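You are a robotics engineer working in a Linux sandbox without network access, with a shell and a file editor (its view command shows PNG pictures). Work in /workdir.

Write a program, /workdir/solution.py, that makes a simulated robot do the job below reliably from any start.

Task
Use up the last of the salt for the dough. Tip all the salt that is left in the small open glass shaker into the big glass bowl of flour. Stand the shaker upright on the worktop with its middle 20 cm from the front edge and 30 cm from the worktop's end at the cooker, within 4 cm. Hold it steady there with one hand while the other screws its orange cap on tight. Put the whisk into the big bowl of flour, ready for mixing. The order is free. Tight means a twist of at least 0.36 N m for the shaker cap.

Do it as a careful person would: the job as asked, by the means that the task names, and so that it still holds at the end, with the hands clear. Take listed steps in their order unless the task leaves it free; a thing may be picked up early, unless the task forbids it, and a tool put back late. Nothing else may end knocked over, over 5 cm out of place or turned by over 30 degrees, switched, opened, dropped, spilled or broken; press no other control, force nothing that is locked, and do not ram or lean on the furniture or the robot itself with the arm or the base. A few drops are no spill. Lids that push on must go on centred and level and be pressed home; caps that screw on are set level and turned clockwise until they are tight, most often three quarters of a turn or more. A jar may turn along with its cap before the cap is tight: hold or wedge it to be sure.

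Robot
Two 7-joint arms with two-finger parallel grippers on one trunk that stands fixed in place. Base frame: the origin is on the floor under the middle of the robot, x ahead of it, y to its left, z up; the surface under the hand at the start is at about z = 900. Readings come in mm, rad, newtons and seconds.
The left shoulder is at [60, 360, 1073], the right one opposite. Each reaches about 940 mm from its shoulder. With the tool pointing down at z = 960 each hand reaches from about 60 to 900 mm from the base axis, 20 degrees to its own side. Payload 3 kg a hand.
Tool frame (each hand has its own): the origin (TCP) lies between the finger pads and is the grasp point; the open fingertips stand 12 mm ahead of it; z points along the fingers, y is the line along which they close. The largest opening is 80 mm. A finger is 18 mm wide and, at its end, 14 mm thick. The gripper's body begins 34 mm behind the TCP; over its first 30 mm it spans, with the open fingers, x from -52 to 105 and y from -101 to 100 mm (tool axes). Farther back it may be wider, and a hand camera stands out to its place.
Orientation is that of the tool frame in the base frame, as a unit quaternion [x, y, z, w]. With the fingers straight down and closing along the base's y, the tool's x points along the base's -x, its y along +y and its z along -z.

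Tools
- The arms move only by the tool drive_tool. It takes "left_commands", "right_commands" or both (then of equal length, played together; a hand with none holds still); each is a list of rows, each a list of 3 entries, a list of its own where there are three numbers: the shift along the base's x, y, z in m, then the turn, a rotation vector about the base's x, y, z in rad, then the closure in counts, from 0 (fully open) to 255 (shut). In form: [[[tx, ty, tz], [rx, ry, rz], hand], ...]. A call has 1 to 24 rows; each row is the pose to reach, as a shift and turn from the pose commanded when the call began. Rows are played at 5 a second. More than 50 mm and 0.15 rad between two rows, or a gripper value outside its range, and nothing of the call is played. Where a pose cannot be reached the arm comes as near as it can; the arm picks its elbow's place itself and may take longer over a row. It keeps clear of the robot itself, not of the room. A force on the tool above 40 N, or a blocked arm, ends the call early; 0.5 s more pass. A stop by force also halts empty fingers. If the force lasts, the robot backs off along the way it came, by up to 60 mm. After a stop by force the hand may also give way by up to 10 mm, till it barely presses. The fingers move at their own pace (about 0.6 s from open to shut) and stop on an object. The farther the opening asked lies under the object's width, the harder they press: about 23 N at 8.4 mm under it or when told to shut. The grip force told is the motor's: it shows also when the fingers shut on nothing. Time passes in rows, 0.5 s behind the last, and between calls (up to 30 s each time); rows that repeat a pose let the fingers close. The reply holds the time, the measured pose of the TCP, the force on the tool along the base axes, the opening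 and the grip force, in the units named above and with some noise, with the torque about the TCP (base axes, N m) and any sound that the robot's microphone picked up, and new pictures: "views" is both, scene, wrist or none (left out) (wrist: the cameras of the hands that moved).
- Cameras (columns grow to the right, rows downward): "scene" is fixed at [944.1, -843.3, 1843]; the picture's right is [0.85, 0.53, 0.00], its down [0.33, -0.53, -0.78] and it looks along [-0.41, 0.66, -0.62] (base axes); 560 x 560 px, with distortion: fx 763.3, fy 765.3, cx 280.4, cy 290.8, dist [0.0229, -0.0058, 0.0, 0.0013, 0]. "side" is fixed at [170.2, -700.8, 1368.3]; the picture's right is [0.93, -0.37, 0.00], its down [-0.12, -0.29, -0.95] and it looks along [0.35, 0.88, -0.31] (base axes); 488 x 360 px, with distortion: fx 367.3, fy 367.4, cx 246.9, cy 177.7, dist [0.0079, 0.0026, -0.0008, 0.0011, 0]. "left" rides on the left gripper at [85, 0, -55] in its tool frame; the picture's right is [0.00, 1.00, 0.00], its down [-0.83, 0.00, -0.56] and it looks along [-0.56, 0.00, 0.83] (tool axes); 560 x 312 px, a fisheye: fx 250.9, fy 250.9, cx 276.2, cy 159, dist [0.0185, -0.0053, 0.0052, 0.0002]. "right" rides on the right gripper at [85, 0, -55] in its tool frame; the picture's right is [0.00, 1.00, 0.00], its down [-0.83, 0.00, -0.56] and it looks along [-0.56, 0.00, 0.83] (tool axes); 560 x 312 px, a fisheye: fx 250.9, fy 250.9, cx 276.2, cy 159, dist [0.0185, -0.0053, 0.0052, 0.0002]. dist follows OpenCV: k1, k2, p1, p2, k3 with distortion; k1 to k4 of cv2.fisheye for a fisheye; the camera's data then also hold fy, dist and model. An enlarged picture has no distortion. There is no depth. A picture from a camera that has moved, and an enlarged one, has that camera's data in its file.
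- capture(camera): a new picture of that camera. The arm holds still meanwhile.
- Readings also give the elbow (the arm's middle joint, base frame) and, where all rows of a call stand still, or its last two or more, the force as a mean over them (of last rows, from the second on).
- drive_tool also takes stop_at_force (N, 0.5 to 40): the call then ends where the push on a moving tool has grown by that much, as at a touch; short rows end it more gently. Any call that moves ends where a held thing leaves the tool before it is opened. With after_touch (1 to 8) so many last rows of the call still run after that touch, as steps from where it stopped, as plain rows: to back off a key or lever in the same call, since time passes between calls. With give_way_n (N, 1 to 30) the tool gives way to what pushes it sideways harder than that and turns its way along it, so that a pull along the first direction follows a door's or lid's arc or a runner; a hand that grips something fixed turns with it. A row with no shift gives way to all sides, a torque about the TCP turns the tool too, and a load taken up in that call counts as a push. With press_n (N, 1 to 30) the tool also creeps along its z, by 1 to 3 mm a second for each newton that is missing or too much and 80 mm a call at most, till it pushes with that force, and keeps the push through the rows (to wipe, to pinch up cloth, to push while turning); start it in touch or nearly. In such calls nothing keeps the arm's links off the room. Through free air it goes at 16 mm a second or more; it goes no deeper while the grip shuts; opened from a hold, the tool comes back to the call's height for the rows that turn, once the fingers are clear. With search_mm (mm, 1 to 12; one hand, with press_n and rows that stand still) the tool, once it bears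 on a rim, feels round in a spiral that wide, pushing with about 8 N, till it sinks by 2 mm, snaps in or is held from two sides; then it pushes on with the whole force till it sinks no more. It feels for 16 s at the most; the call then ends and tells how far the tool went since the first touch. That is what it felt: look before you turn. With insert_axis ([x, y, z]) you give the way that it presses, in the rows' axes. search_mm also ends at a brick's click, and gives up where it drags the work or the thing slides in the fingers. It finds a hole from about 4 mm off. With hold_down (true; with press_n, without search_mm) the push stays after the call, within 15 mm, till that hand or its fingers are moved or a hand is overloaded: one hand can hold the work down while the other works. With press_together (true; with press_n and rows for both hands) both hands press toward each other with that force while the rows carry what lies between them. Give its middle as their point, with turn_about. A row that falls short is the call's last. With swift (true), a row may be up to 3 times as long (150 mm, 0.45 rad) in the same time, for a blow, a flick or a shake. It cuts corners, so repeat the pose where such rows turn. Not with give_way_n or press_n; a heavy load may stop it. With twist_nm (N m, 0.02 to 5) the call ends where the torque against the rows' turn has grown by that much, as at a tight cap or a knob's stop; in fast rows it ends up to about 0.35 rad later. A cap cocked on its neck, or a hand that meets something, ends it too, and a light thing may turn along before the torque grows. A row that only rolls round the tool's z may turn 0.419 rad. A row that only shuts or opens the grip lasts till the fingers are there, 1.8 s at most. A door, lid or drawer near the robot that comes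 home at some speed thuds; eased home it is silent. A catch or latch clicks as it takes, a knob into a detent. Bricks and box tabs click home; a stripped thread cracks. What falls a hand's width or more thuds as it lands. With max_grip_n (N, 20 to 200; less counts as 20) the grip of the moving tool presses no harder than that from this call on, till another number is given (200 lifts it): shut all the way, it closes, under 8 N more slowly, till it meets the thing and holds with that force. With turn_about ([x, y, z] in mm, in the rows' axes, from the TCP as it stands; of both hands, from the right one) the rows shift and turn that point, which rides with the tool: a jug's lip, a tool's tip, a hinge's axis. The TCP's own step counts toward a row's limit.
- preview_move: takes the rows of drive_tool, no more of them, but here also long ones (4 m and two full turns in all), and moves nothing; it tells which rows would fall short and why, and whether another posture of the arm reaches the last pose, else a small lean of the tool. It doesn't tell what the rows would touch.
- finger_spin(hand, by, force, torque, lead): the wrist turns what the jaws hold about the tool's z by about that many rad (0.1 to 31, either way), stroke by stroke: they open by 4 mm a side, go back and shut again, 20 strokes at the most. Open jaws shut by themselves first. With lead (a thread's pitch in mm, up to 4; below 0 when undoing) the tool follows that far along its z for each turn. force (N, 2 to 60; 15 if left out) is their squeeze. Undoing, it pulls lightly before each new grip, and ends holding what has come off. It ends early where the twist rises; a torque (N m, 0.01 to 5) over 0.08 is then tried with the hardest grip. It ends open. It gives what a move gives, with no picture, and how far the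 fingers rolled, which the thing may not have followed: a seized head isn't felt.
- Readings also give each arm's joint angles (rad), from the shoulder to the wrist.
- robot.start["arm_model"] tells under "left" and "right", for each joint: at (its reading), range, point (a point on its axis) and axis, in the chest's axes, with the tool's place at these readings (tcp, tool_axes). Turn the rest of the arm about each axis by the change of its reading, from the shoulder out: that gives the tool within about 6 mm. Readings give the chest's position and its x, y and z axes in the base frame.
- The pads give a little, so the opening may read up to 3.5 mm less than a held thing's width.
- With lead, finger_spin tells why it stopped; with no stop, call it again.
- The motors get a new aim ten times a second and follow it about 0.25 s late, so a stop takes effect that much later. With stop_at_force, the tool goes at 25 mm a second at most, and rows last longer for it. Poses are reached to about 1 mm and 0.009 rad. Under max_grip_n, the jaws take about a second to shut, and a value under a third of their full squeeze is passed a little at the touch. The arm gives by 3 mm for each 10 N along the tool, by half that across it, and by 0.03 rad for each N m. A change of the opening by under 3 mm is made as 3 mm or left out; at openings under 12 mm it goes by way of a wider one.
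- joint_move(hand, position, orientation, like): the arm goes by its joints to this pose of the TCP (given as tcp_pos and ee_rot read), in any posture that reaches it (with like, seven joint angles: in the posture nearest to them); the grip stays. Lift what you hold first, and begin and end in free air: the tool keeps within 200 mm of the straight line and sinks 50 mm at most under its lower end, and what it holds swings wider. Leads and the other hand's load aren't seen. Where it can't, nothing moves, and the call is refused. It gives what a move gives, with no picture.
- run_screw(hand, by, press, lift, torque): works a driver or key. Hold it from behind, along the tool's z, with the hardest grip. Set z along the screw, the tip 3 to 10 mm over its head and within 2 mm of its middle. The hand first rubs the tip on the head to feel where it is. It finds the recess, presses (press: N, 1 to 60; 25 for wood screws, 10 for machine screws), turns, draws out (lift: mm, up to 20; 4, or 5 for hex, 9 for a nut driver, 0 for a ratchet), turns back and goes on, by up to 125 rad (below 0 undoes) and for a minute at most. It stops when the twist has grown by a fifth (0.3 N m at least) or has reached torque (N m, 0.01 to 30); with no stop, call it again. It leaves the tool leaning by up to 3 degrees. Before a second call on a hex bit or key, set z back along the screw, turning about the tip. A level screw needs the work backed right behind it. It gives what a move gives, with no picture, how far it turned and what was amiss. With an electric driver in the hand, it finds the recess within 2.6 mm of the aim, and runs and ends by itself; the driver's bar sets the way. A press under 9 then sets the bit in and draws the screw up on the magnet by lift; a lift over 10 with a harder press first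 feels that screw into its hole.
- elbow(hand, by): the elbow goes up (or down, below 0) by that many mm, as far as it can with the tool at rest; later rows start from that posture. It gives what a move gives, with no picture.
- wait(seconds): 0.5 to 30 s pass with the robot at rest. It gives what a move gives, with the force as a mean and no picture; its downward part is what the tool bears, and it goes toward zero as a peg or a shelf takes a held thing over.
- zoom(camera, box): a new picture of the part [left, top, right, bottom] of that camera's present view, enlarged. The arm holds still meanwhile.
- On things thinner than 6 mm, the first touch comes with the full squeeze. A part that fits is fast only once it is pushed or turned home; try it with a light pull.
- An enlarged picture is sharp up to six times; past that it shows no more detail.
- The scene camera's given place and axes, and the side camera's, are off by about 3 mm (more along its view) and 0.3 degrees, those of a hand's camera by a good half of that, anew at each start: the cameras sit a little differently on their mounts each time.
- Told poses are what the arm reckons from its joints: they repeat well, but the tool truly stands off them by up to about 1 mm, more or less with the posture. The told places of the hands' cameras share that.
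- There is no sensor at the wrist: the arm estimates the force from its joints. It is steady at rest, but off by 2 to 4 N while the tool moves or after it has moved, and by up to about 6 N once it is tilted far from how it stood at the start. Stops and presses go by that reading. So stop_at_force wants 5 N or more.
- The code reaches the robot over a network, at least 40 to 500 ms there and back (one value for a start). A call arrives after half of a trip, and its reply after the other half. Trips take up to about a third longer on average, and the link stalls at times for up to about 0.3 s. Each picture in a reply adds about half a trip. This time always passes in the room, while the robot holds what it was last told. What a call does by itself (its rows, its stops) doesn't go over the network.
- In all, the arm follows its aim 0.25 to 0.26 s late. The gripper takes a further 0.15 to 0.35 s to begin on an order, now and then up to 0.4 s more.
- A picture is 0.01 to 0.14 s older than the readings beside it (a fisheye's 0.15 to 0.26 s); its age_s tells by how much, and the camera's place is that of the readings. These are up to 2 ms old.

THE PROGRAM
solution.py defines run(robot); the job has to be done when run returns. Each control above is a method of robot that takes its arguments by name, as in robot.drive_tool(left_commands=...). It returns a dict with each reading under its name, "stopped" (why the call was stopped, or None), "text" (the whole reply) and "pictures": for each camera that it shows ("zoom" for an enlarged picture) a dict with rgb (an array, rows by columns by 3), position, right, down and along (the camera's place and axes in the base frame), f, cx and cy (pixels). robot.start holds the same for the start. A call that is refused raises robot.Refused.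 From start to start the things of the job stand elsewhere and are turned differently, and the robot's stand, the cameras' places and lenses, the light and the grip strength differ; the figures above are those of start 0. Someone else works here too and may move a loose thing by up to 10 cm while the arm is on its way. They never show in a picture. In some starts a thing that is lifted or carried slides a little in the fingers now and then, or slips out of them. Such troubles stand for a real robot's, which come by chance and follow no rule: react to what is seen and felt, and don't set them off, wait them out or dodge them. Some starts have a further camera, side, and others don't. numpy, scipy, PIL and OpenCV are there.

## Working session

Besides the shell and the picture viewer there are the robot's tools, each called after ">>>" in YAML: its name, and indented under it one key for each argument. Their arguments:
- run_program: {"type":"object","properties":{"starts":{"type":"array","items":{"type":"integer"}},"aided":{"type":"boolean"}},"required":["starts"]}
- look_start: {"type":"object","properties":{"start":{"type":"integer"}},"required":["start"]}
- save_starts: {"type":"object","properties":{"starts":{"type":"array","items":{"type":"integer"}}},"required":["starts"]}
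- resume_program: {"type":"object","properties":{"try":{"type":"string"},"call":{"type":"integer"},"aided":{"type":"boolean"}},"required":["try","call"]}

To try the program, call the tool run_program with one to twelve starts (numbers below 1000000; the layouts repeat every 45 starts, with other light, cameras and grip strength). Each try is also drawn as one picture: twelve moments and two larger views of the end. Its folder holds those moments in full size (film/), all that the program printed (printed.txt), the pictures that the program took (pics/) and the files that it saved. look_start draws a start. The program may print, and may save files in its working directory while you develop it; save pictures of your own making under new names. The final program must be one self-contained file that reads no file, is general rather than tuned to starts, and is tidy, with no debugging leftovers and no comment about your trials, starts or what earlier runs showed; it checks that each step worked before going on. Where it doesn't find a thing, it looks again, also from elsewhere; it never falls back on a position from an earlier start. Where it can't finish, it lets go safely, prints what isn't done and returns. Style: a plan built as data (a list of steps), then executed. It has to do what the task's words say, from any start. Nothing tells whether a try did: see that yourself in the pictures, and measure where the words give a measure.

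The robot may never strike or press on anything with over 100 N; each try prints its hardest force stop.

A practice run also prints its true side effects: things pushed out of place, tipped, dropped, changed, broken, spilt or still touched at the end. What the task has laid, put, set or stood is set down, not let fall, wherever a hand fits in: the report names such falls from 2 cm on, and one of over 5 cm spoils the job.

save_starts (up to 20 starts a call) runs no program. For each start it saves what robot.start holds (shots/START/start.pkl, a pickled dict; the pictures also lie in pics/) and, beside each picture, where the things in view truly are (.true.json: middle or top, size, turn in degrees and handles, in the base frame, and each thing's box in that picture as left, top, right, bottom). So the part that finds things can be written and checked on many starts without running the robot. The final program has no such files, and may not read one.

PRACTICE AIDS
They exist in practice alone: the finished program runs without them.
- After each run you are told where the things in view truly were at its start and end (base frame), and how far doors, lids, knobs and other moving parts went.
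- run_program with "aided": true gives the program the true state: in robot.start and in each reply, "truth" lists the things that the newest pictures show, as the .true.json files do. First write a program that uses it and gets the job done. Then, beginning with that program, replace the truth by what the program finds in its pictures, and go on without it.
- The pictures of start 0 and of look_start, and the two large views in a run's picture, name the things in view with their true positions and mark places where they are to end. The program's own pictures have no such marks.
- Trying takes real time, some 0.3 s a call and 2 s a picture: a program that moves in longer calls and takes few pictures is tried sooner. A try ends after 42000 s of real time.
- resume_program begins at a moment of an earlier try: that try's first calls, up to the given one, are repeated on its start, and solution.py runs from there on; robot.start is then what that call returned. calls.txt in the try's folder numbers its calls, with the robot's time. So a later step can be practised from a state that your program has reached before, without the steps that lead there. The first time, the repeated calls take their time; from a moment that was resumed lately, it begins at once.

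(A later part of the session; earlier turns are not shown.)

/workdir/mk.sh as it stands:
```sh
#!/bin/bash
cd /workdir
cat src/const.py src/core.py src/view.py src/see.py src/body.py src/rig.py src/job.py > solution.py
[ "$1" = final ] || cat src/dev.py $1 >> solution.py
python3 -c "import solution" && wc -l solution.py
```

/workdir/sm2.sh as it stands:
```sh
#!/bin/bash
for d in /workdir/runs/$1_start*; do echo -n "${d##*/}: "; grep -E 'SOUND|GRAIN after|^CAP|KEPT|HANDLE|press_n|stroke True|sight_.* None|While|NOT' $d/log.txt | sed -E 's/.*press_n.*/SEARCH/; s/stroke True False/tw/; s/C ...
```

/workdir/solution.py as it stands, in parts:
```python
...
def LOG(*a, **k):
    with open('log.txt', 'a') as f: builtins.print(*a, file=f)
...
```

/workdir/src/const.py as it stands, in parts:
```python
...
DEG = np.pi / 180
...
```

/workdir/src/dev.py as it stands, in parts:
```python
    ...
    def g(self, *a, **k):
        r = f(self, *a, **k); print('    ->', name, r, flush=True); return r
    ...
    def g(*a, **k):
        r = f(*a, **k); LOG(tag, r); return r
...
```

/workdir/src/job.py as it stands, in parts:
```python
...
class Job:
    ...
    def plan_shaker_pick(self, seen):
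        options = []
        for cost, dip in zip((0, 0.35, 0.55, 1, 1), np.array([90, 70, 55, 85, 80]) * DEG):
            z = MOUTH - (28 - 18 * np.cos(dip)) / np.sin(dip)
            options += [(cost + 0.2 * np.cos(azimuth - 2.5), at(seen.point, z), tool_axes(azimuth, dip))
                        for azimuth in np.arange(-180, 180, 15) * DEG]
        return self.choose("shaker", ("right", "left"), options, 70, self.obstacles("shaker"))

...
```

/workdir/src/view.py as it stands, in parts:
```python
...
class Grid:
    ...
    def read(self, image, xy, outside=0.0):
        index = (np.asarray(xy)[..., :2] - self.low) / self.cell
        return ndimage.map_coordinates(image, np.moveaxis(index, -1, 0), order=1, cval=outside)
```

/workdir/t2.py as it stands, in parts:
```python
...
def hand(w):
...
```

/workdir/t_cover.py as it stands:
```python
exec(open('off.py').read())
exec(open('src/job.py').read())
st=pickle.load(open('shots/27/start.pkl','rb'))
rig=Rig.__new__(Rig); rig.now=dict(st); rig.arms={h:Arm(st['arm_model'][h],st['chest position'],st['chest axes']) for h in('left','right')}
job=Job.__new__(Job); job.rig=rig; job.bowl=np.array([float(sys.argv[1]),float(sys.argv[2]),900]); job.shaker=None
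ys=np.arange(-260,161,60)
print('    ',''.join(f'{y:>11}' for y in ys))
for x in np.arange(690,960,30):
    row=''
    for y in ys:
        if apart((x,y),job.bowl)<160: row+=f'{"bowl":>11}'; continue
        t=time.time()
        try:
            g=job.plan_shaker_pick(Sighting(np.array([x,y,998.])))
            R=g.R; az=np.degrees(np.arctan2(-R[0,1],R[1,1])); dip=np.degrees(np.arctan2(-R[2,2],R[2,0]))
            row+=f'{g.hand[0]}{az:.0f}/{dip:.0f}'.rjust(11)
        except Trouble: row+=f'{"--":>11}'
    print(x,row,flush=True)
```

```bash
cd /workdir && ./sm2.sh 031; for s in 72 101; do sed -n '/== bring_shaker/,/== lift_shaker/p' runs/031_start$s/log.txt | grep -v capture | head -32 | cut -c1-170; done; for s in 72 101 104 110; do echo; sed -n '/SKEW/,/== lay_whisk/p' runs/031_start$s/log.txt | grep -E "SKEW|TRUE whisk|choose|w2[0-9]" | cut -c1-150 | head -8; done
```

```text
031_start101: gr 0.94;dz -0.2 tilt 1.4;tw 0.58;KEPT 1.0;HANDLE 0.82;
031_start104: !! the right hand was stopped: stopped in row 9 (right hand): the held thing left the tool;gr 0.91;dz 0.0 tilt 1.3;tw 0.31;tw 0.53;KEPT 0.98;HANDLE 0.88;
031_start110: !! the right hand was stopped: stopped in row 6 (right hand): the held thing left the tool;gr 0.72;cap None;dz 0.0 tilt 1.4;tw 0.65;KEPT 1.0;HANDLE 0.95;
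031_start72: gr 0.75;dz 0.0 tilt 1.7;tw 0.64;KEPT 0.83;HANDLE 0.94;
== bring_shaker
  [8] t7.8 drive_tool right n8 [580.3, -109.9, 1319.7] F[-0.2, -0.3, -0.5] w79.9 
        TRUE shaker cap ([480.0, -150.0, 911.0], 0, -90.0)
  [10] tNone zoom right
    -> sight_shaker Sighting(point=array([771., -18., 998.]), azimuth=0.0)
    -> sight_bowl [586.1  70.9 900. ]
    -> choose shaker right [771. -18. 970.] [-30.  90.] [ 0.5  0.5  0.   1.  -0.   1.6 -2.1] room 22
SLANT 0.5
  [12] t13.4 joint_move right n0 [663.5, -18.5, 1210.2] F[0.1, 0.0, -1.8] w79.9 
  [13] t14.6 drive_tool right n3 [663.5, -18.5, 1210.5] F[0.1, 0.2, -2.0] w79.9 
  [14] t16.2 drive_tool right n5 [718.2, -17.7, 1099.3] F[1.0, -0.3, -0.9] w79.9 
  [15] tNone zoom right
    -> sight_shaker Sighting(point=array([769.2, -19.3, 998. ]), azimuth=0.0)
  [16] t17.9 drive_tool right n4 [754.3, -19.3, 1024.6] F[-2.6, -1.0, -2.4] w79.9 
  [17] tNone zoom right
    -> sight_shaker Sighting(point=array([770.1, -19.4, 998. ]), azimuth=0.0)
  [18] t19.5 drive_tool right n3 [754.3, -19.1, 1025.1] F[-1.8, -1.0, -1.7] w70.0 
  [19] t22.9 drive_tool right n14 [769.7, -19.2, 970.4] F[-1.6, 0.3, -0.7] w70.0 stop_at_force=7
  [20] t24.7 drive_tool right n3 [770.2, -19.5, 970.4] F[-2.1, 0.0, -0.9] w42.0 
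    -> sight_bowl [586.4  70.9 900. ]
    -> carry [ 602.  -165.   970.4] [-45.2  89.6] room 34
  [22] t26.4 drive_tool right n4 [770.5, -19.7, 1009.8] F[-1.9, 0.8, -1.1] w42.0 
  [23] t29.6 drive_tool right n13 [601.7, -164.7, 1010.3] F[-1.6, -0.3, -0.7] w41.9 
  [24] t32.0 drive_tool right n9 [602.1, -165.2, 974.7] F[-0.9, -0.5, -1.6] w41.9 stop_at_force=5
  [25] t33.4 drive_tool right n8 [602.5, -165.2, 973.2] F[-0.3, -0.6, 0.2] w41.9 stop_at_force=5 STOP stopped in row 4 (right hand): the force on the tool changed by as m
  [26] t35.0 drive_tool right n3 [602.5, -165.2, 973.2] F[-0.6, -0.1, 0.2] w69.9 
  [27] t37.2 drive_tool right n8 [602.6, -165.9, 1210.5] F[0.4, 0.3, -0.6] w69.9 
== lift_shaker
== bring_shaker
== take_cap
  [53] t92.8 drive_tool right n9 [647.8, -434.9, 1210.1] F[0.5, -0.9, -1.6] w79.9 
  [54] t95.2 joint_move right n0 [497.9, -200.1, 1375.1] F[-1.0, -1.4, -1.7] w79.9 
== bring_shaker
  [8] t7.8 drive_tool right n8 [580.3, -108.7, 1319.6] F[-0.7, -0.6, -0.2] w80.2 
        TRUE shaker cap ([430.0, -150.0, 911.0], 0, -90.0)
  [10] tNone zoom right
    -> sight_shaker Sighting(point=array([707.1, -17.2, 998. ]), azimuth=0.0)
    -> sight_bowl [538.  72. 900.]
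    -> choose shaker right [707.1 -17.2 974.8] [135.  70.] [ 0.4  0.5 -0.   1.1  0.3  1.8  1.2] room 35
SLANT 0.5
  [12] t10.9 joint_move right n0 [647.7, -65.5, 1210.4] F[-0.9, 0.2, -0.4] w80.2 
  [13] t12.0 drive_tool right n3 [647.3, -65.6, 1210.7] F[-0.7, 0.1, -0.3] w80.2 
  [14] t13.6 drive_tool right n5 [655.1, -16.9, 1103.9] F[-0.8, 0.9, -0.8] w80.2 
  [15] tNone zoom right
    -> sight_shaker Sighting(point=array([708.3, -15.4, 998. ]), azimuth=0.0)
  [16] t15.2 drive_tool right n4 [693.3, -15.3, 1029.7] F[-0.9, 0.6, -0.2] w80.2 
  [17] tNone zoom right
    -> sight_shaker Sighting(point=array([708.9, -15.9, 998. ]), azimuth=0.0)
  [18] t16.9 drive_tool right n3 [693.3, -15.6, 1030.0] F[-0.9, 0.9, 0.0] w69.9 
  [19] t20.2 drive_tool right n14 [709.0, -16.3, 974.6] F[-0.5, 0.4, -0.4] w69.9 stop_at_force=7
  [20] t22.0 drive_tool right n3 [708.9, -16.4, 974.8] F[-0.2, 0.4, -0.4] w42.9 
        TRUE salt shaker ([710.0, -18.0, 949.0], 0, -81.0)
    -> sight_bowl [537.8  71.8 900. ]
    -> carry [ 547.6 -167.   974.8] [135.6  70.3] room 48
  [22] t23.6 drive_tool right n4 [709.2, -16.0, 1014.9] F[-0.2, -0.2, -1.7] w42.9 
  [23] t26.8 drive_tool right n13 [547.6, -167.0, 1014.7] F[-1.2, -0.9, -1.2] w42.9 
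  [24] t29.1 drive_tool right n9 [547.4, -166.7, 978.9] F[-1.6, -0.4, -1.4] w42.9 stop_at_force=5
  [25] t30.9 drive_tool right n8 [547.9, -166.9, 974.8] F[-1.6, -0.1, -0.8] w42.9 stop_at_force=5 STOP stopped in row 6 (right hand): the force on the tool changed by as 
  [26] t32.5 drive_tool right n3 [547.9, -166.8, 974.8] F[-1.6, -0.1, -0.7] w69.9 
  [27] t34.8 drive_tool right n9 [595.6, -215.0, 1209.5] F[-0.8, -0.1, -0.5] w69.9 
== lift_shaker
== bring_shaker
== take_cap
  [53] t87.1 drive_tool right n9 [596.6, -435.6, 1209.7] F[-1.4, -0.7, -2.2] w80.2 

SKEW 36
    -> choose whisk left [577.8 571.3 915. ] [83.6 90. ] [-0.4 -0.   0.   1.7  0.   1.4 -2.1] room 316
  [140] t262.4 drive_tool left n3 [573.6, 566.4, 915.3] F[-0.3, -1.2, -2.3] w23.0 
        TRUE whisk ([568.0, 473.0, 923.0], 10, -93.0)
  [142] t264.9 drive_tool left n9 [573.0, 566.2, 1087.6] F[0.4, -0.6, -2.9] w23.0 
        TRUE whisk ([568.0, 473.0, 1096.0], 10, -93.0)
  [144] t266.2 drive_tool left n2 [573.9, 566.1, 1087.8] F[0.2, 1.4, -3.4] w23.0 

SKEW -36
    -> choose whisk left [424.1 468.4 915. ] [157.8  90. ] [-0.3 -0.6  0.   2.3  0.   1.4 -0.7] room 185
  [140] t247.3 drive_tool left n3 [428.5, 469.2, 915.0] F[-0.5, 0.3, -0.5] w23.6 
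        TRUE whisk ([489.0, 441.0, 923.0], 10, -25.0)
  [142] t249.8 drive_tool left n9 [428.4, 468.5, 1088.2] F[-1.2, 0.0, -2.0] w23.6 
        TRUE whisk ([489.0, 441.0, 1096.0], 10, -25.0)
  [144] t250.9 drive_tool left n2 [429.3, 469.7, 1087.6] F[-1.3, -0.4, -1.8] w23.6 

SKEW -36
    -> choose whisk left [630.1 566.6 915. ] [26.2 90. ] [-0.4  0.1  0.   1.5 -0.   1.5 -3. ] room 245
  [157] t320.6 drive_tool left n3 [625.1, 560.9, 915.3] F[1.2, -0.4, 1.8] w23.7 
        TRUE whisk ([567.0, 536.0, 923.0], 11, -157.0)
  [159] t323.5 drive_tool left n9 [624.7, 560.8, 1087.8] F[-0.2, -0.5, -0.3] w23.7 
        TRUE whisk ([567.0, 536.0, 1095.0], 11, -157.0)
  [161] t324.9 drive_tool left n2 [625.8, 560.9, 1087.9] F[-0.2, -0.4, -0.7] w23.7 

SKEW 36
    -> choose whisk left [419.5 398.7 915. ] [-106.3   90. ] [-0.2 -0.6  0.   2.3  0.   1.5  1.2] room 106
  [155] t310.6 drive_tool left n3 [426.1, 402.1, 914.8] F[-0.6, -1.1, 1.4] w23.1 
        TRUE whisk ([450.0, 493.0, 923.0], 8, 76.0)
  [157] t313.4 drive_tool left n9 [425.9, 401.8, 1088.7] F[-0.3, -2.1, 0.2] w23.1 
        TRUE whisk ([449.0, 494.0, 1096.0], 8, 76.0)
  [159] t314.9 drive_tool left n2 [426.3, 402.8, 1087.9] F[-0.4, -1.9, 0.4] w23.1 
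```

```bash
cd /workdir && for s in 104 110; do grep -B14 -A16 "held thing left" runs/031_start$s/log.txt | head -34| cut -c1-190; echo ------; done
```

```text
== lift_shaker
    -> choose shaker right [ 652.6 -115.4  963. ] [100.   8.] [-0.1  0.5 -0.2  1.4  1.3  2.   1.1] room 88
  [28] t51.2 joint_move right n0 [687.1, -310.0, 1209.9] F[-0.2, -0.2, -1.4] w69.9 
  [29] t52.9 drive_tool right n3 [687.2, -310.0, 1209.9] F[-0.1, -0.1, -1.4] w79.8 
  [30] t55.0 drive_tool right n7 [665.5, -189.7, 1063.0] F[-0.1, -0.1, -1.2] w79.8 
  [31] tNone zoom right
        TRUE salt shaker ([653.0, -117.0, 949.0], 0, 74.0)
    -> sight_shaker Sighting(point=array([ 651.1, -118.9,  998. ]), azimuth=0.0)
  [32] t56.9 drive_tool right n4 [664.2, -192.9, 987.7] F[0.2, -1.6, -0.7] w79.8 
  [33] t62.0 drive_tool right n22 [651.3, -118.7, 963.3] F[-0.2, -1.4, -1.5] w79.8 stop_at_force=9
  [34] t64.0 drive_tool right n3 [651.2, -118.7, 963.4] F[-0.3, -1.1, -1.5] w42.8 
  [35] tNone zoom right
        TRUE salt shaker ([652.0, -118.0, 949.0], 0, 74.0)
RING [-3.8 -1.4  3.6] 1.7
  [36] t66.6 drive_tool right n10 [651.0, -119.0, 1123.2] F[0.5, -0.7, -1.3] w1.7  STOP stopped in row 9 (right hand): the held thing left the tool; the commanded pose is now the measured on
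While trying to tip the salt into the bowl: the right hand was stopped: stopped in row 9 (right hand): the held thing left the tool; the commanded pose is now the measured one.
  [37] t67.9 drive_tool left n3 [479.9, 330.1, 1374.9] F[1.3, -0.6, 1.0] w80.0 
  [38] t69.8 drive_tool right n3 [651.1, -119.1, 1123.0] F[0.2, -0.8, -1.7] w80.0 
  [39] t72.5 drive_tool right n9 [685.1, -314.7, 1209.9] F[0.5, 1.5, -1.3] w80.0 
  [40] t75.2 joint_move right n0 [429.8, -400.0, 1350.3] F[-0.9, 0.9, -1.2] w80.0 
== bring_shaker
== lift_shaker
    -> choose shaker right [ 651.1 -118.9  963. ] [100.   8.] [-0.1  0.5 -0.2  1.4  1.3  2.   1.1] room 91
  [41] t78.0 joint_move right n0 [685.6, -313.8, 1210.1] F[-0.7, 1.0, -1.1] w80.0 
  [42] t79.3 drive_tool right n3 [685.4, -313.7, 1210.3] F[-0.7, 1.1, -1.1] w80.0 
  [43] t81.4 drive_tool right n7 [664.1, -192.8, 1062.4] F[-0.4, -0.2, -0.1] w80.0 
  [44] tNone zoom right
        TRUE salt shaker ([651.0, -117.0, 949.0], 0, 78.0)
    -> sight_shaker Sighting(point=array([ 649.2, -118.7,  998. ]), azimuth=0.0)
  [45] t83.3 drive_tool right n4 [662.7, -193.1, 987.8] F[-0.8, 0.4, -0.6] w80.0 
  [46] t88.4 drive_tool right n22 [648.8, -118.0, 963.2] F[0.5, 0.4, -1.7] w80.0 stop_at_force=9
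  [47] t90.8 drive_tool right n3 [648.8, -118.0, 963.3] F[0.6, 0.8, -1.3] w42.2 
------
  [27] t45.0 drive_tool right n9 [518.2, -197.7, 1209.9] F[0.0, -0.5, 0.7] w70.3 
== lift_shaker
    -> choose shaker right [ 597.9 -117.   963. ] [100.   8.] [-0.2  0.3 -0.2  1.7  1.3  2.   1.1] room 89
  [28] t52.3 joint_move right n0 [632.7, -311.5, 1209.9] F[1.4, -3.1, 4.9] w70.3 
  [29] t54.0 drive_tool right n3 [631.9, -312.4, 1209.9] F[2.2, -2.8, 5.0] w79.9 
  [30] t56.1 drive_tool right n7 [611.0, -190.1, 1063.4] F[0.8, -3.4, 4.8] w79.9 
  [31] tNone zoom right
        TRUE salt shaker ([599.0, -117.0, 949.0], 0, 166.0)
    -> sight_shaker Sighting(point=array([ 598.9, -119. ,  998. ]), azimuth=0.0)
  [32] t58.0 drive_tool right n4 [612.1, -192.9, 987.9] F[1.9, -4.1, 5.4] w79.9 
  [33] t62.9 drive_tool right n21 [599.1, -119.6, 963.0] F[2.9, -4.0, 5.6] w79.9 stop_at_force=9
  [34] t65.0 drive_tool right n3 [599.0, -119.6, 963.0] F[2.8, -3.6, 5.4] w42.8 
  [35] tNone zoom right
RING [ 0.  -0.9  0.8] 1.8
  [36] t67.1 drive_tool right n10 [598.6, -119.5, 1073.0] F[2.7, -3.4, 5.4] w19.0  STOP stopped in row 6 (right hand): the held thing left the tool; the commanded pose is now the measured on
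While trying to tip the salt into the bowl: the right hand was stopped: stopped in row 6 (right hand): the held thing left the tool; the commanded pose is now the measured one.
  [37] t68.4 drive_tool left n3 [479.8, 329.8, 1375.2] F[-0.7, -1.3, 2.3] w79.9 
  [38] t70.2 drive_tool right n3 [598.7, -119.6, 1072.7] F[2.1, -3.2, 5.9] w79.8 
  [39] t72.8 drive_tool right n9 [633.2, -314.6, 1210.4] F[2.3, -3.2, 3.9] w79.8 
  [40] t75.4 joint_move right n0 [429.6, -399.7, 1350.0] F[1.2, -0.5, -1.7] w79.8 
== bring_shaker
== lift_shaker
    -> choose shaker right [ 598.9 -119.   963. ] [100.   8.] [-0.2  0.3 -0.2  1.7  1.3  2.   1.1] room 91
  [41] t78.0 joint_move right n0 [632.9, -313.7, 1210.2] F[2.0, -3.1, 5.8] w79.8 
  [42] t79.4 drive_tool right n3 [632.9, -313.7, 1210.0] F[2.3, -3.4, 5.6] w79.8 
  [43] t81.5 drive_tool right n7 [612.1, -193.4, 1062.7] F[1.3, -3.4, 5.0] w79.8 
  [44] tNone zoom right
        TRUE salt shaker ([598.0, -119.0, 949.0], 0, 169.0)
    -> sight_shaker Sighting(point=array([ 597.5, -120.6,  998. ]), azimuth=0.0)
  [45] t83.3 drive_tool right n4 [610.3, -194.7, 988.2] F[2.7, -3.2, 5.3] w79.8 
  [46] t88.4 drive_tool right n22 [597.7, -120.6, 963.3] F[2.2, -3.5, 4.8] w79.8 stop_at_force=9
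  [47] t90.5 drive_tool right n3 [597.7, -120.6, 963.4] F[2.2, -3.4, 4.6] w42.6 
------
```

```bash
cd /workdir && ./mk.sh final && awk 'length>120' solution.py; grep -c "LOG\|truth" solution.py; cp solution.py keep_032.py
```

```text
1390 solution.py
0
```

>>> run_program:
  starts: [30,31,32,33,34,35,36,37]
  aided: false

```text
start 30: the program ran to its end; ended at 292 s after 155 calls; force stops 0; side effects: none; picture: runs/032_start30/film.png
truly, at the start (base frame, mm): salt shaker middle [770.0, -74.0, 949.0], turned 87.0 degrees; glass mixing bowl middle [540.0, 70.0, 959.0], turned -90.0 degrees; worktop front top [475.0, 300.0, 900.0], turned -90.0 degrees; whisk middle [419.0, 474.0, 922.0], turned -96.0 degrees; kitchen scale tare button middle [652.0, 145.0, 919.0], slid to -0.0 (shut 0.0, open 2.0); teaspoon middle [740.0, 350.0, 907.0], turned 2.0 degrees; kitchen scale middle [735.0, 205.0, 909.0], turned -87.0 degrees; pastry brush middle [750.0, 410.0, 906.0], turned -2.0 degrees
truly, at the end (base frame, mm): salt shaker middle [547.0, -166.0, 949.0], turned 53.0 degrees; glass mixing bowl middle [540.0, 70.0, 959.0], turned -90.0 degrees; worktop front top [475.0, 300.0, 900.0], turned -90.0 degrees; whisk middle [544.0, 92.0, 991.0], turned -110.0 degrees; shaker cap middle [547.0, -166.0, 991.0], turned -162.0 degrees
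truly, parts that move: kitchen scale tare button slides from 0 (shut) to 2 (open) mm: -0 at the start, -0 to -0 on the way, -0 at the end; top baking unit drawer slides from 0 (shut) to 475 (open) mm: 0 at the start, 0 to 0 on the way, 0 at the end; second baking unit drawer slides from 0 (shut) to 475 (open) mm: 0 at the start, 0 to 0 on the way, 0 at the end; cooker front left knob turns from 180 (shut) to 0 (open) degrees: 180 at the start, 180 to 180 on the way, 180 at the end; right baking cupboard door turns from 0 (shut) to 108 (open) degrees: 0 at the start, 0 to 0 on the way, 0 at the end
Done: find the worktop's corner and the bowl.
Done: tip the salt into the bowl.
Done: stand the shaker in its place and screw its cap on.
Done: put the whisk into the bowl.

start 31: the program ran to its end; ended at 326 s after 176 calls; force stops 0; side effects: none; picture: runs/032_start31/film.png
truly, at the start (base frame, mm): salt shaker middle [759.0, 48.0, 949.0], turned 109.0 degrees; glass mixing bowl middle [540.0, 70.0, 959.0], turned -90.0 degrees; worktop front top [475.0, 300.0, 900.0], turned -90.0 degrees; whisk middle [514.0, 362.0, 922.0], turned 110.0 degrees; shaker cap middle [430.0, -150.0, 911.0], turned -90.0 degrees; kitchen scale tare button middle [652.0, 146.0, 919.0], slid to -0.0 (shut 0.0, open 2.0)
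truly, at the end (base frame, mm): salt shaker middle [543.0, -170.0, 949.0], turned 115.0 degrees; glass mixing bowl middle [540.0, 70.0, 959.0], turned -90.0 degrees; worktop front top [475.0, 300.0, 900.0], turned -90.0 degrees; whisk middle [545.0, 92.0, 990.0], turned -110.0 degrees; shaker cap middle [543.0, -170.0, 991.0], turned -161.0 degrees
truly, parts that move: kitchen scale tare button slides from 0 (shut) to 2 (open) mm: -0 at the start, -0 to -0 on the way, -0 at the end; top baking unit drawer slides from 0 (shut) to 475 (open) mm: 0 at the start, 0 to 0 on the way, 0 at the end; cooker front left knob turns from 180 (shut) to 0 (open) degrees: 180 at the start, 180 to 180 on the way, 180 at the end
While trying to tip the salt into the bowl: the right hand was stopped: stopped in row 7 (right hand): the held thing left the tool; the commanded pose is now the measured one.
Done: find the worktop's corner and the bowl.
Done: tip the salt into the bowl.
Done: stand the shaker in its place and screw its cap on.
Done: put the whisk into the bowl.

start 32: the program ran to its end; ended at 321 s after 163 calls; force stops 0; side effects: none; picture: runs/032_start32/film.png
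truly, at the start (base frame, mm): salt shaker middle [825.0, -86.0, 949.0], turned 150.0 degrees; glass mixing bowl middle [640.0, 20.0, 959.0], turned -90.0 degrees; worktop front top [575.0, 250.0, 900.0], turned -90.0 degrees; whisk middle [561.0, 320.0, 922.0], turned -164.0 degrees
truly, at the end (base frame, mm): salt shaker middle [652.0, -216.0, 949.0], turned 172.0 degrees; glass mixing bowl middle [640.0, 20.0, 959.0], turned -90.0 degrees; worktop front top [575.0, 250.0, 900.0], turned -90.0 degrees; whisk middle [646.0, 42.0, 991.0], turned -110.0 degrees; kitchen scale tare button middle [752.0, 96.0, 919.0], slid to -0.0 (shut 0.0, open 2.0)
truly, parts that move: kitchen scale tare button slides from 0 (shut) to 2 (open) mm: -0 at the start, -0 to -0 on the way, -0 at the end; top baking unit drawer slides from 0 (shut) to 475 (open) mm: 0 at the start, 0 to 0 on the way, 0 at the end; second baking unit drawer slides from 0 (shut) to 475 (open) mm: 0 at the start, 0 to 0 on the way, 0 at the end; cooker front left knob turns from 180 (shut) to 0 (open) degrees: 180 at the start, 180 to 180 on the way, 180 at the end; right baking cupboard door turns from 0 (shut) to 108 (open) degrees: 0 at the start, 0 to 0 on the way, 0 at the end
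Done: find the worktop's corner and the bowl.
Done: tip the salt into the bowl.
Done: stand the shaker in its place and screw its cap on.
Done: put the whisk into the bowl.

start 33: the program ran to its end; ended at 292 s after 155 calls; force stops 0; side effects: none; picture: runs/032_start33/film.png
truly, at the start (base frame, mm): salt shaker middle [648.0, -183.0, 949.0], turned -99.0 degrees; glass mixing bowl middle [468.0, 50.0, 959.0], turned -92.0 degrees; worktop front top [475.0, 250.0, 900.0], turned -90.0 degrees; whisk middle [451.0, 389.0, 922.0], turned -33.0 degrees; shaker cap middle [430.0, -200.0, 911.0], turned -90.0 degrees; kitchen scale tare button middle [652.0, 95.0, 919.0], slid to -0.0 (shut 0.0, open 2.0)
truly, at the end (base frame, mm): salt shaker middle [548.0, -203.0, 949.0], turned -99.0 degrees; glass mixing bowl middle [468.0, 50.0, 959.0], turned -92.0 degrees; worktop front top [475.0, 250.0, 900.0], turned -90.0 degrees; whisk middle [474.0, 71.0, 991.0], turned -110.0 degrees; shaker cap middle [548.0, -203.0, 991.0], turned -166.0 degrees
truly, parts that move: kitchen scale tare button slides from 0 (shut) to 2 (open) mm: -0 at the start, -0 to -0 on the way, -0 at the end; cooker front left knob turns from 180 (shut) to 0 (open) degrees: 180 at the start, 180 to 180 on the way, 180 at the end; top baking unit drawer slides from 0 (shut) to 475 (open) mm: 0 at the start, 0 to 0 on the way, 0 at the end; right baking cupboard door turns from 0 (shut) to 108 (open) degrees: 0 at the start, 0 to 0 on the way, 0 at the end
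Done: find the worktop's corner and the bowl.
Done: tip the salt into the bowl.
Done: stand the shaker in its place and screw its cap on.
Done: put the whisk into the bowl.

start 34: the program ran to its end; ended at 317 s after 175 calls; force stops 0; side effects: none; picture: runs/032_start34/film.png
truly, at the start (base frame, mm): salt shaker middle [754.0, -156.0, 949.0], turned -70.0 degrees; glass mixing bowl middle [540.0, 70.0, 959.0], turned -90.0 degrees; worktop front top [475.0, 300.0, 900.0], turned -90.0 degrees; whisk middle [464.0, 518.0, 922.0], turned 178.0 degrees; shaker cap middle [430.0, -150.0, 911.0], turned -90.0 degrees
truly, at the end (base frame, mm): salt shaker middle [551.0, -163.0, 949.0], turned -65.0 degrees; glass mixing bowl middle [540.0, 70.0, 959.0], turned -90.0 degrees; worktop front top [475.0, 300.0, 900.0], turned -90.0 degrees; whisk middle [546.0, 91.0, 991.0], turned -109.0 degrees; shaker cap middle [551.0, -163.0, 991.0], turned -164.0 degrees
truly, parts that move: kitchen scale tare button slides from 0 (shut) to 2 (open) mm: -0 at the start, -0 to -0 on the way, -0 at the end; top baking unit drawer slides from 0 (shut) to 475 (open) mm: 0 at the start, 0 to 0 on the way, 0 at the end; cooker front left knob turns from 180 (shut) to 0 (open) degrees: 180 at the start, 180 to 180 on the way, 180 at the end
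While trying to tip the salt into the bowl: the right hand was stopped: stopped in row 5 (right hand): the held thing left the tool; the commanded pose is now the measured one.
Done: find the worktop's corner and the bowl.
Done: tip the salt into the bowl.
Done: stand the shaker in its place and screw its cap on.
Done: put the whisk into the bowl.

start 35: the program ran to its end; ended at 316 s after 157 calls; force stops 0; side effects: none; picture: runs/032_start35/film.png
truly, at the start (base frame, mm): salt shaker middle [799.0, -127.0, 949.0], turned 11.0 degrees; glass mixing bowl middle [540.0, 20.0, 959.0], turned -90.0 degrees; worktop front top [475.0, 250.0, 900.0], turned -90.0 degrees; whisk middle [458.0, 291.0, 922.0], turned 23.0 degrees; shaker cap middle [430.0, -200.0, 911.0], turned -90.0 degrees
truly, at the end (base frame, mm): salt shaker middle [553.0, -210.0, 949.0], turned -7.0 degrees; glass mixing bowl middle [540.0, 20.0, 959.0], turned -90.0 degrees; worktop front top [475.0, 250.0, 900.0], turned -90.0 degrees; whisk middle [544.0, 42.0, 990.0], turned -111.0 degrees; shaker cap middle [553.0, -210.0, 991.0], turned -166.0 degrees
truly, parts that move: kitchen scale tare button slides from 0 (shut) to 2 (open) mm: -0 at the start, -0 to -0 on the way, -0 at the end; top baking unit drawer slides from 0 (shut) to 475 (open) mm: 0 at the start, 0 to 0 on the way, 0 at the end; second baking unit drawer slides from 0 (shut) to 475 (open) mm: 0 at the start, 0 to 0 on the way, 0 at the end; cooker front left knob turns from 180 (shut) to 0 (open) degrees: 180 at the start, 180 to 180 on the way, 180 at the end; right baking cupboard door turns from 0 (shut) to 108 (open) degrees: 0 at the start, 0 to 0 on the way, 0 at the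 end
Done: find the worktop's corner and the bowl.
Done: tip the salt into the bowl.
Done: stand the shaker in its place and screw its cap on.
Done: put the whisk into the bowl.

start 36: the program ran to its end; ended at 383 s after 173 calls; force stops 0; side effects: none; picture: runs/032_start36/film.png
truly, at the start (base frame, mm): salt shaker middle [763.0, -162.0, 949.0], turned -18.0 degrees; glass mixing bowl middle [540.0, 70.0, 959.0], turned -90.0 degrees; worktop front top [475.0, 300.0, 900.0], turned -90.0 degrees; whisk middle [471.0, 404.0, 922.0], turned 135.0 degrees; kitchen scale tare button middle [652.0, 145.0, 919.0], slid to -0.0 (shut 0.0, open 2.0); shaker cap middle [430.0, -150.0, 911.0], turned -90.0 degrees
truly, at the end (base frame, mm): salt shaker middle [549.0, -165.0, 949.0], turned -37.0 degrees; glass mixing bowl middle [540.0, 70.0, 959.0], turned -90.0 degrees; worktop front top [475.0, 300.0, 900.0], turned -90.0 degrees; whisk middle [509.0, 86.0, 994.0], turned -41.0 degrees; shaker cap middle [549.0, -165.0, 991.0], turned -167.0 degrees
truly, parts that move: kitchen scale tare button slides from 0 (shut) to 2 (open) mm: -0 at the start, -0 to -0 on the way, -0 at the end; top baking unit drawer slides from 0 (shut) to 475 (open) mm: 0 at the start, 0 to 0 on the way, 0 at the end; second baking unit drawer slides from 0 (shut) to 475 (open) mm: 0 at the start, 0 to 0 on the way, 0 at the end; cooker front left knob turns from 180 (shut) to 0 (open) degrees: 180 at the start, 180 to 180 on the way, 180 at the end; right baking cupboard door turns from 0 (shut) to 108 (open) degrees: 0 at the start, 0 to 0 on the way, 0 at the end
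While trying to tip the salt into the bowl: the shaker has slipped in the fingers.
Done: find the worktop's corner and the bowl.
Done: tip the salt into the bowl.
Done: stand the shaker in its place and screw its cap on.
Done: put the whisk into the bowl.

start 37: the program ran to its end; ended at 297 s after 106 calls; force stops 0; side effects: none; picture: runs/032_start37/film.png
truly, at the start (base frame, mm): salt shaker middle [909.0, -15.0, 949.0], turned -68.0 degrees; glass mixing bowl middle [590.0, 70.0, 959.0], turned -90.0 degrees; worktop front top [525.0, 300.0, 900.0], turned -90.0 degrees; whisk middle [506.0, 480.0, 922.0], turned -30.0 degrees; shaker cap middle [480.0, -150.0, 911.0], turned -90.0 degrees
truly, at the end (base frame, mm): salt shaker middle [909.0, -15.0, 949.0], turned -68.0 degrees; glass mixing bowl middle [590.0, 70.0, 959.0], turned -90.0 degrees; worktop front top [525.0, 300.0, 900.0], turned -90.0 degrees; whisk middle [596.0, 91.0, 990.0], turned -110.0 degrees
truly, parts that move: kitchen scale tare button slides from 0 (shut) to 2 (open) mm: -0 at the start, -0 to -0 on the way, -0 at the end; right baking cupboard door turns from 0 (shut) to 108 (open) degrees: 0 at the start, 0 to 0 on the way, 0 at the end; top baking unit drawer slides from 0 (shut) to 475 (open) mm: 0 at the start, 0 to 0 on the way, 0 at the end
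While trying to tip the salt into the bowl: no hand can get at the shaker.
While trying to tip the salt into the bowl: no hand can get at the shaker.
While trying to tip the salt into the bowl: no hand can get at the shaker.
While trying to tip the salt into the bowl: no hand can get at the shaker.
While trying to tip the salt into the bowl: no hand can get at the shaker.
While trying to tip the salt into the bowl: no hand can get at the shaker.
While trying to tip the salt into the bowl: no hand can get at the shaker.
While trying to tip the salt into the bowl: no hand can get at the shaker.
Done: find the worktop's corner and the bowl.
NOT done: tip the salt into the bowl.
NOT done: stand the shaker in its place and screw its cap on.
Done: put the whisk into the bowl.
```

```bash
cd /workdir && python3 - <<'E'
p='src/job.py'; s=open(p).read()
def rep(a,b):
    global s
    assert s.count(a)==1,(a,s.count(a))
    s=s.replace(a,b)
rep("zip((0, 0.35, 0.55, 1, 1), np.array([90, 70, 55, 85, 80]) * DEG)","zip((0, 0.35, 0.55, 0.8, 1, 1, 1.2, 1.6), np.array([90, 70, 55, 45, 85, 80, 35, 25]) * DEG)")
open(p,'w').write(s)
p='t_cover.py'; s=open(p).read()
rep("np.arctan2(-R[0,1],R[1,1])","np.arctan2(R[0,1],-R[1,1])")
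rep("row+=f'{g.hand[0]}{az:.0f}/{dip:.0f}'","row+=f'{g.hand[0]}{az:.0f}/{dip:.0f}{\"s\" if g.slant else \"\"}'")
rep("np.arange(690,960,30)","np.arange(*map(int,sys.argv[3:6]))")
s="import os; os.environ['OMP_NUM_THREADS']='1'; os.environ['OPENBLAS_NUM_THREADS']='1'\n"+s
open(p,'w').write(s)
E
(timeout 550 python3 t_cover.py 590 70 880 1030 25 > /tmp/c1.txt & timeout 550 python3 t_cover.py 640 20 790 900 15 > /tmp/c2.txt; wait); cat /tmp/c1.txt /tmp/c2.txt
```

```text
            -260       -200       -140        -80        -20         40        100        160
880     r-30/70    r-15/70    r-30/55    r-15/55     r15/55     r15/45    l-15/55      l0/70
905     r-30/55    r-30/55    r-15/55     r15/55      r0/45     r30/35    l-15/55      l0/55
930     r-15/55      r0/55    r-15/45     r15/45     r15/35    l-30/35    l-30/45    l-15/55
955     r-15/45      r0/45      r0/35     r30/25         --         --    l-30/35    l-15/45
            -260       -200       -140        -80        -20         40        100        160
790     r-45/70    r-30/70     r90/55   r120/70s       bowl       bowl  l-135/80s    l-90/55
805     r-45/70    r-30/70    r-45/70     r90/25         --         --  l-120/80s    l-90/45
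820     r-45/70    r-30/70    r-15/70      r0/70         --         --     l0/85s     l15/70
835     r-45/70    r-30/70    r-15/70      r0/70         --         --      l0/70     l15/70
850     r-45/70    r-30/70    r-30/70      r0/70    r15/70s   l-15/70s      l0/70     l15/70
865     r-30/70    r-30/70    r-15/70    r-15/55     r15/55    l-15/55    l-15/70     l15/70
880     r-30/70    r-15/70    r-15/55    r-15/55     r15/55    l-15/55      l0/55      l0/70
```

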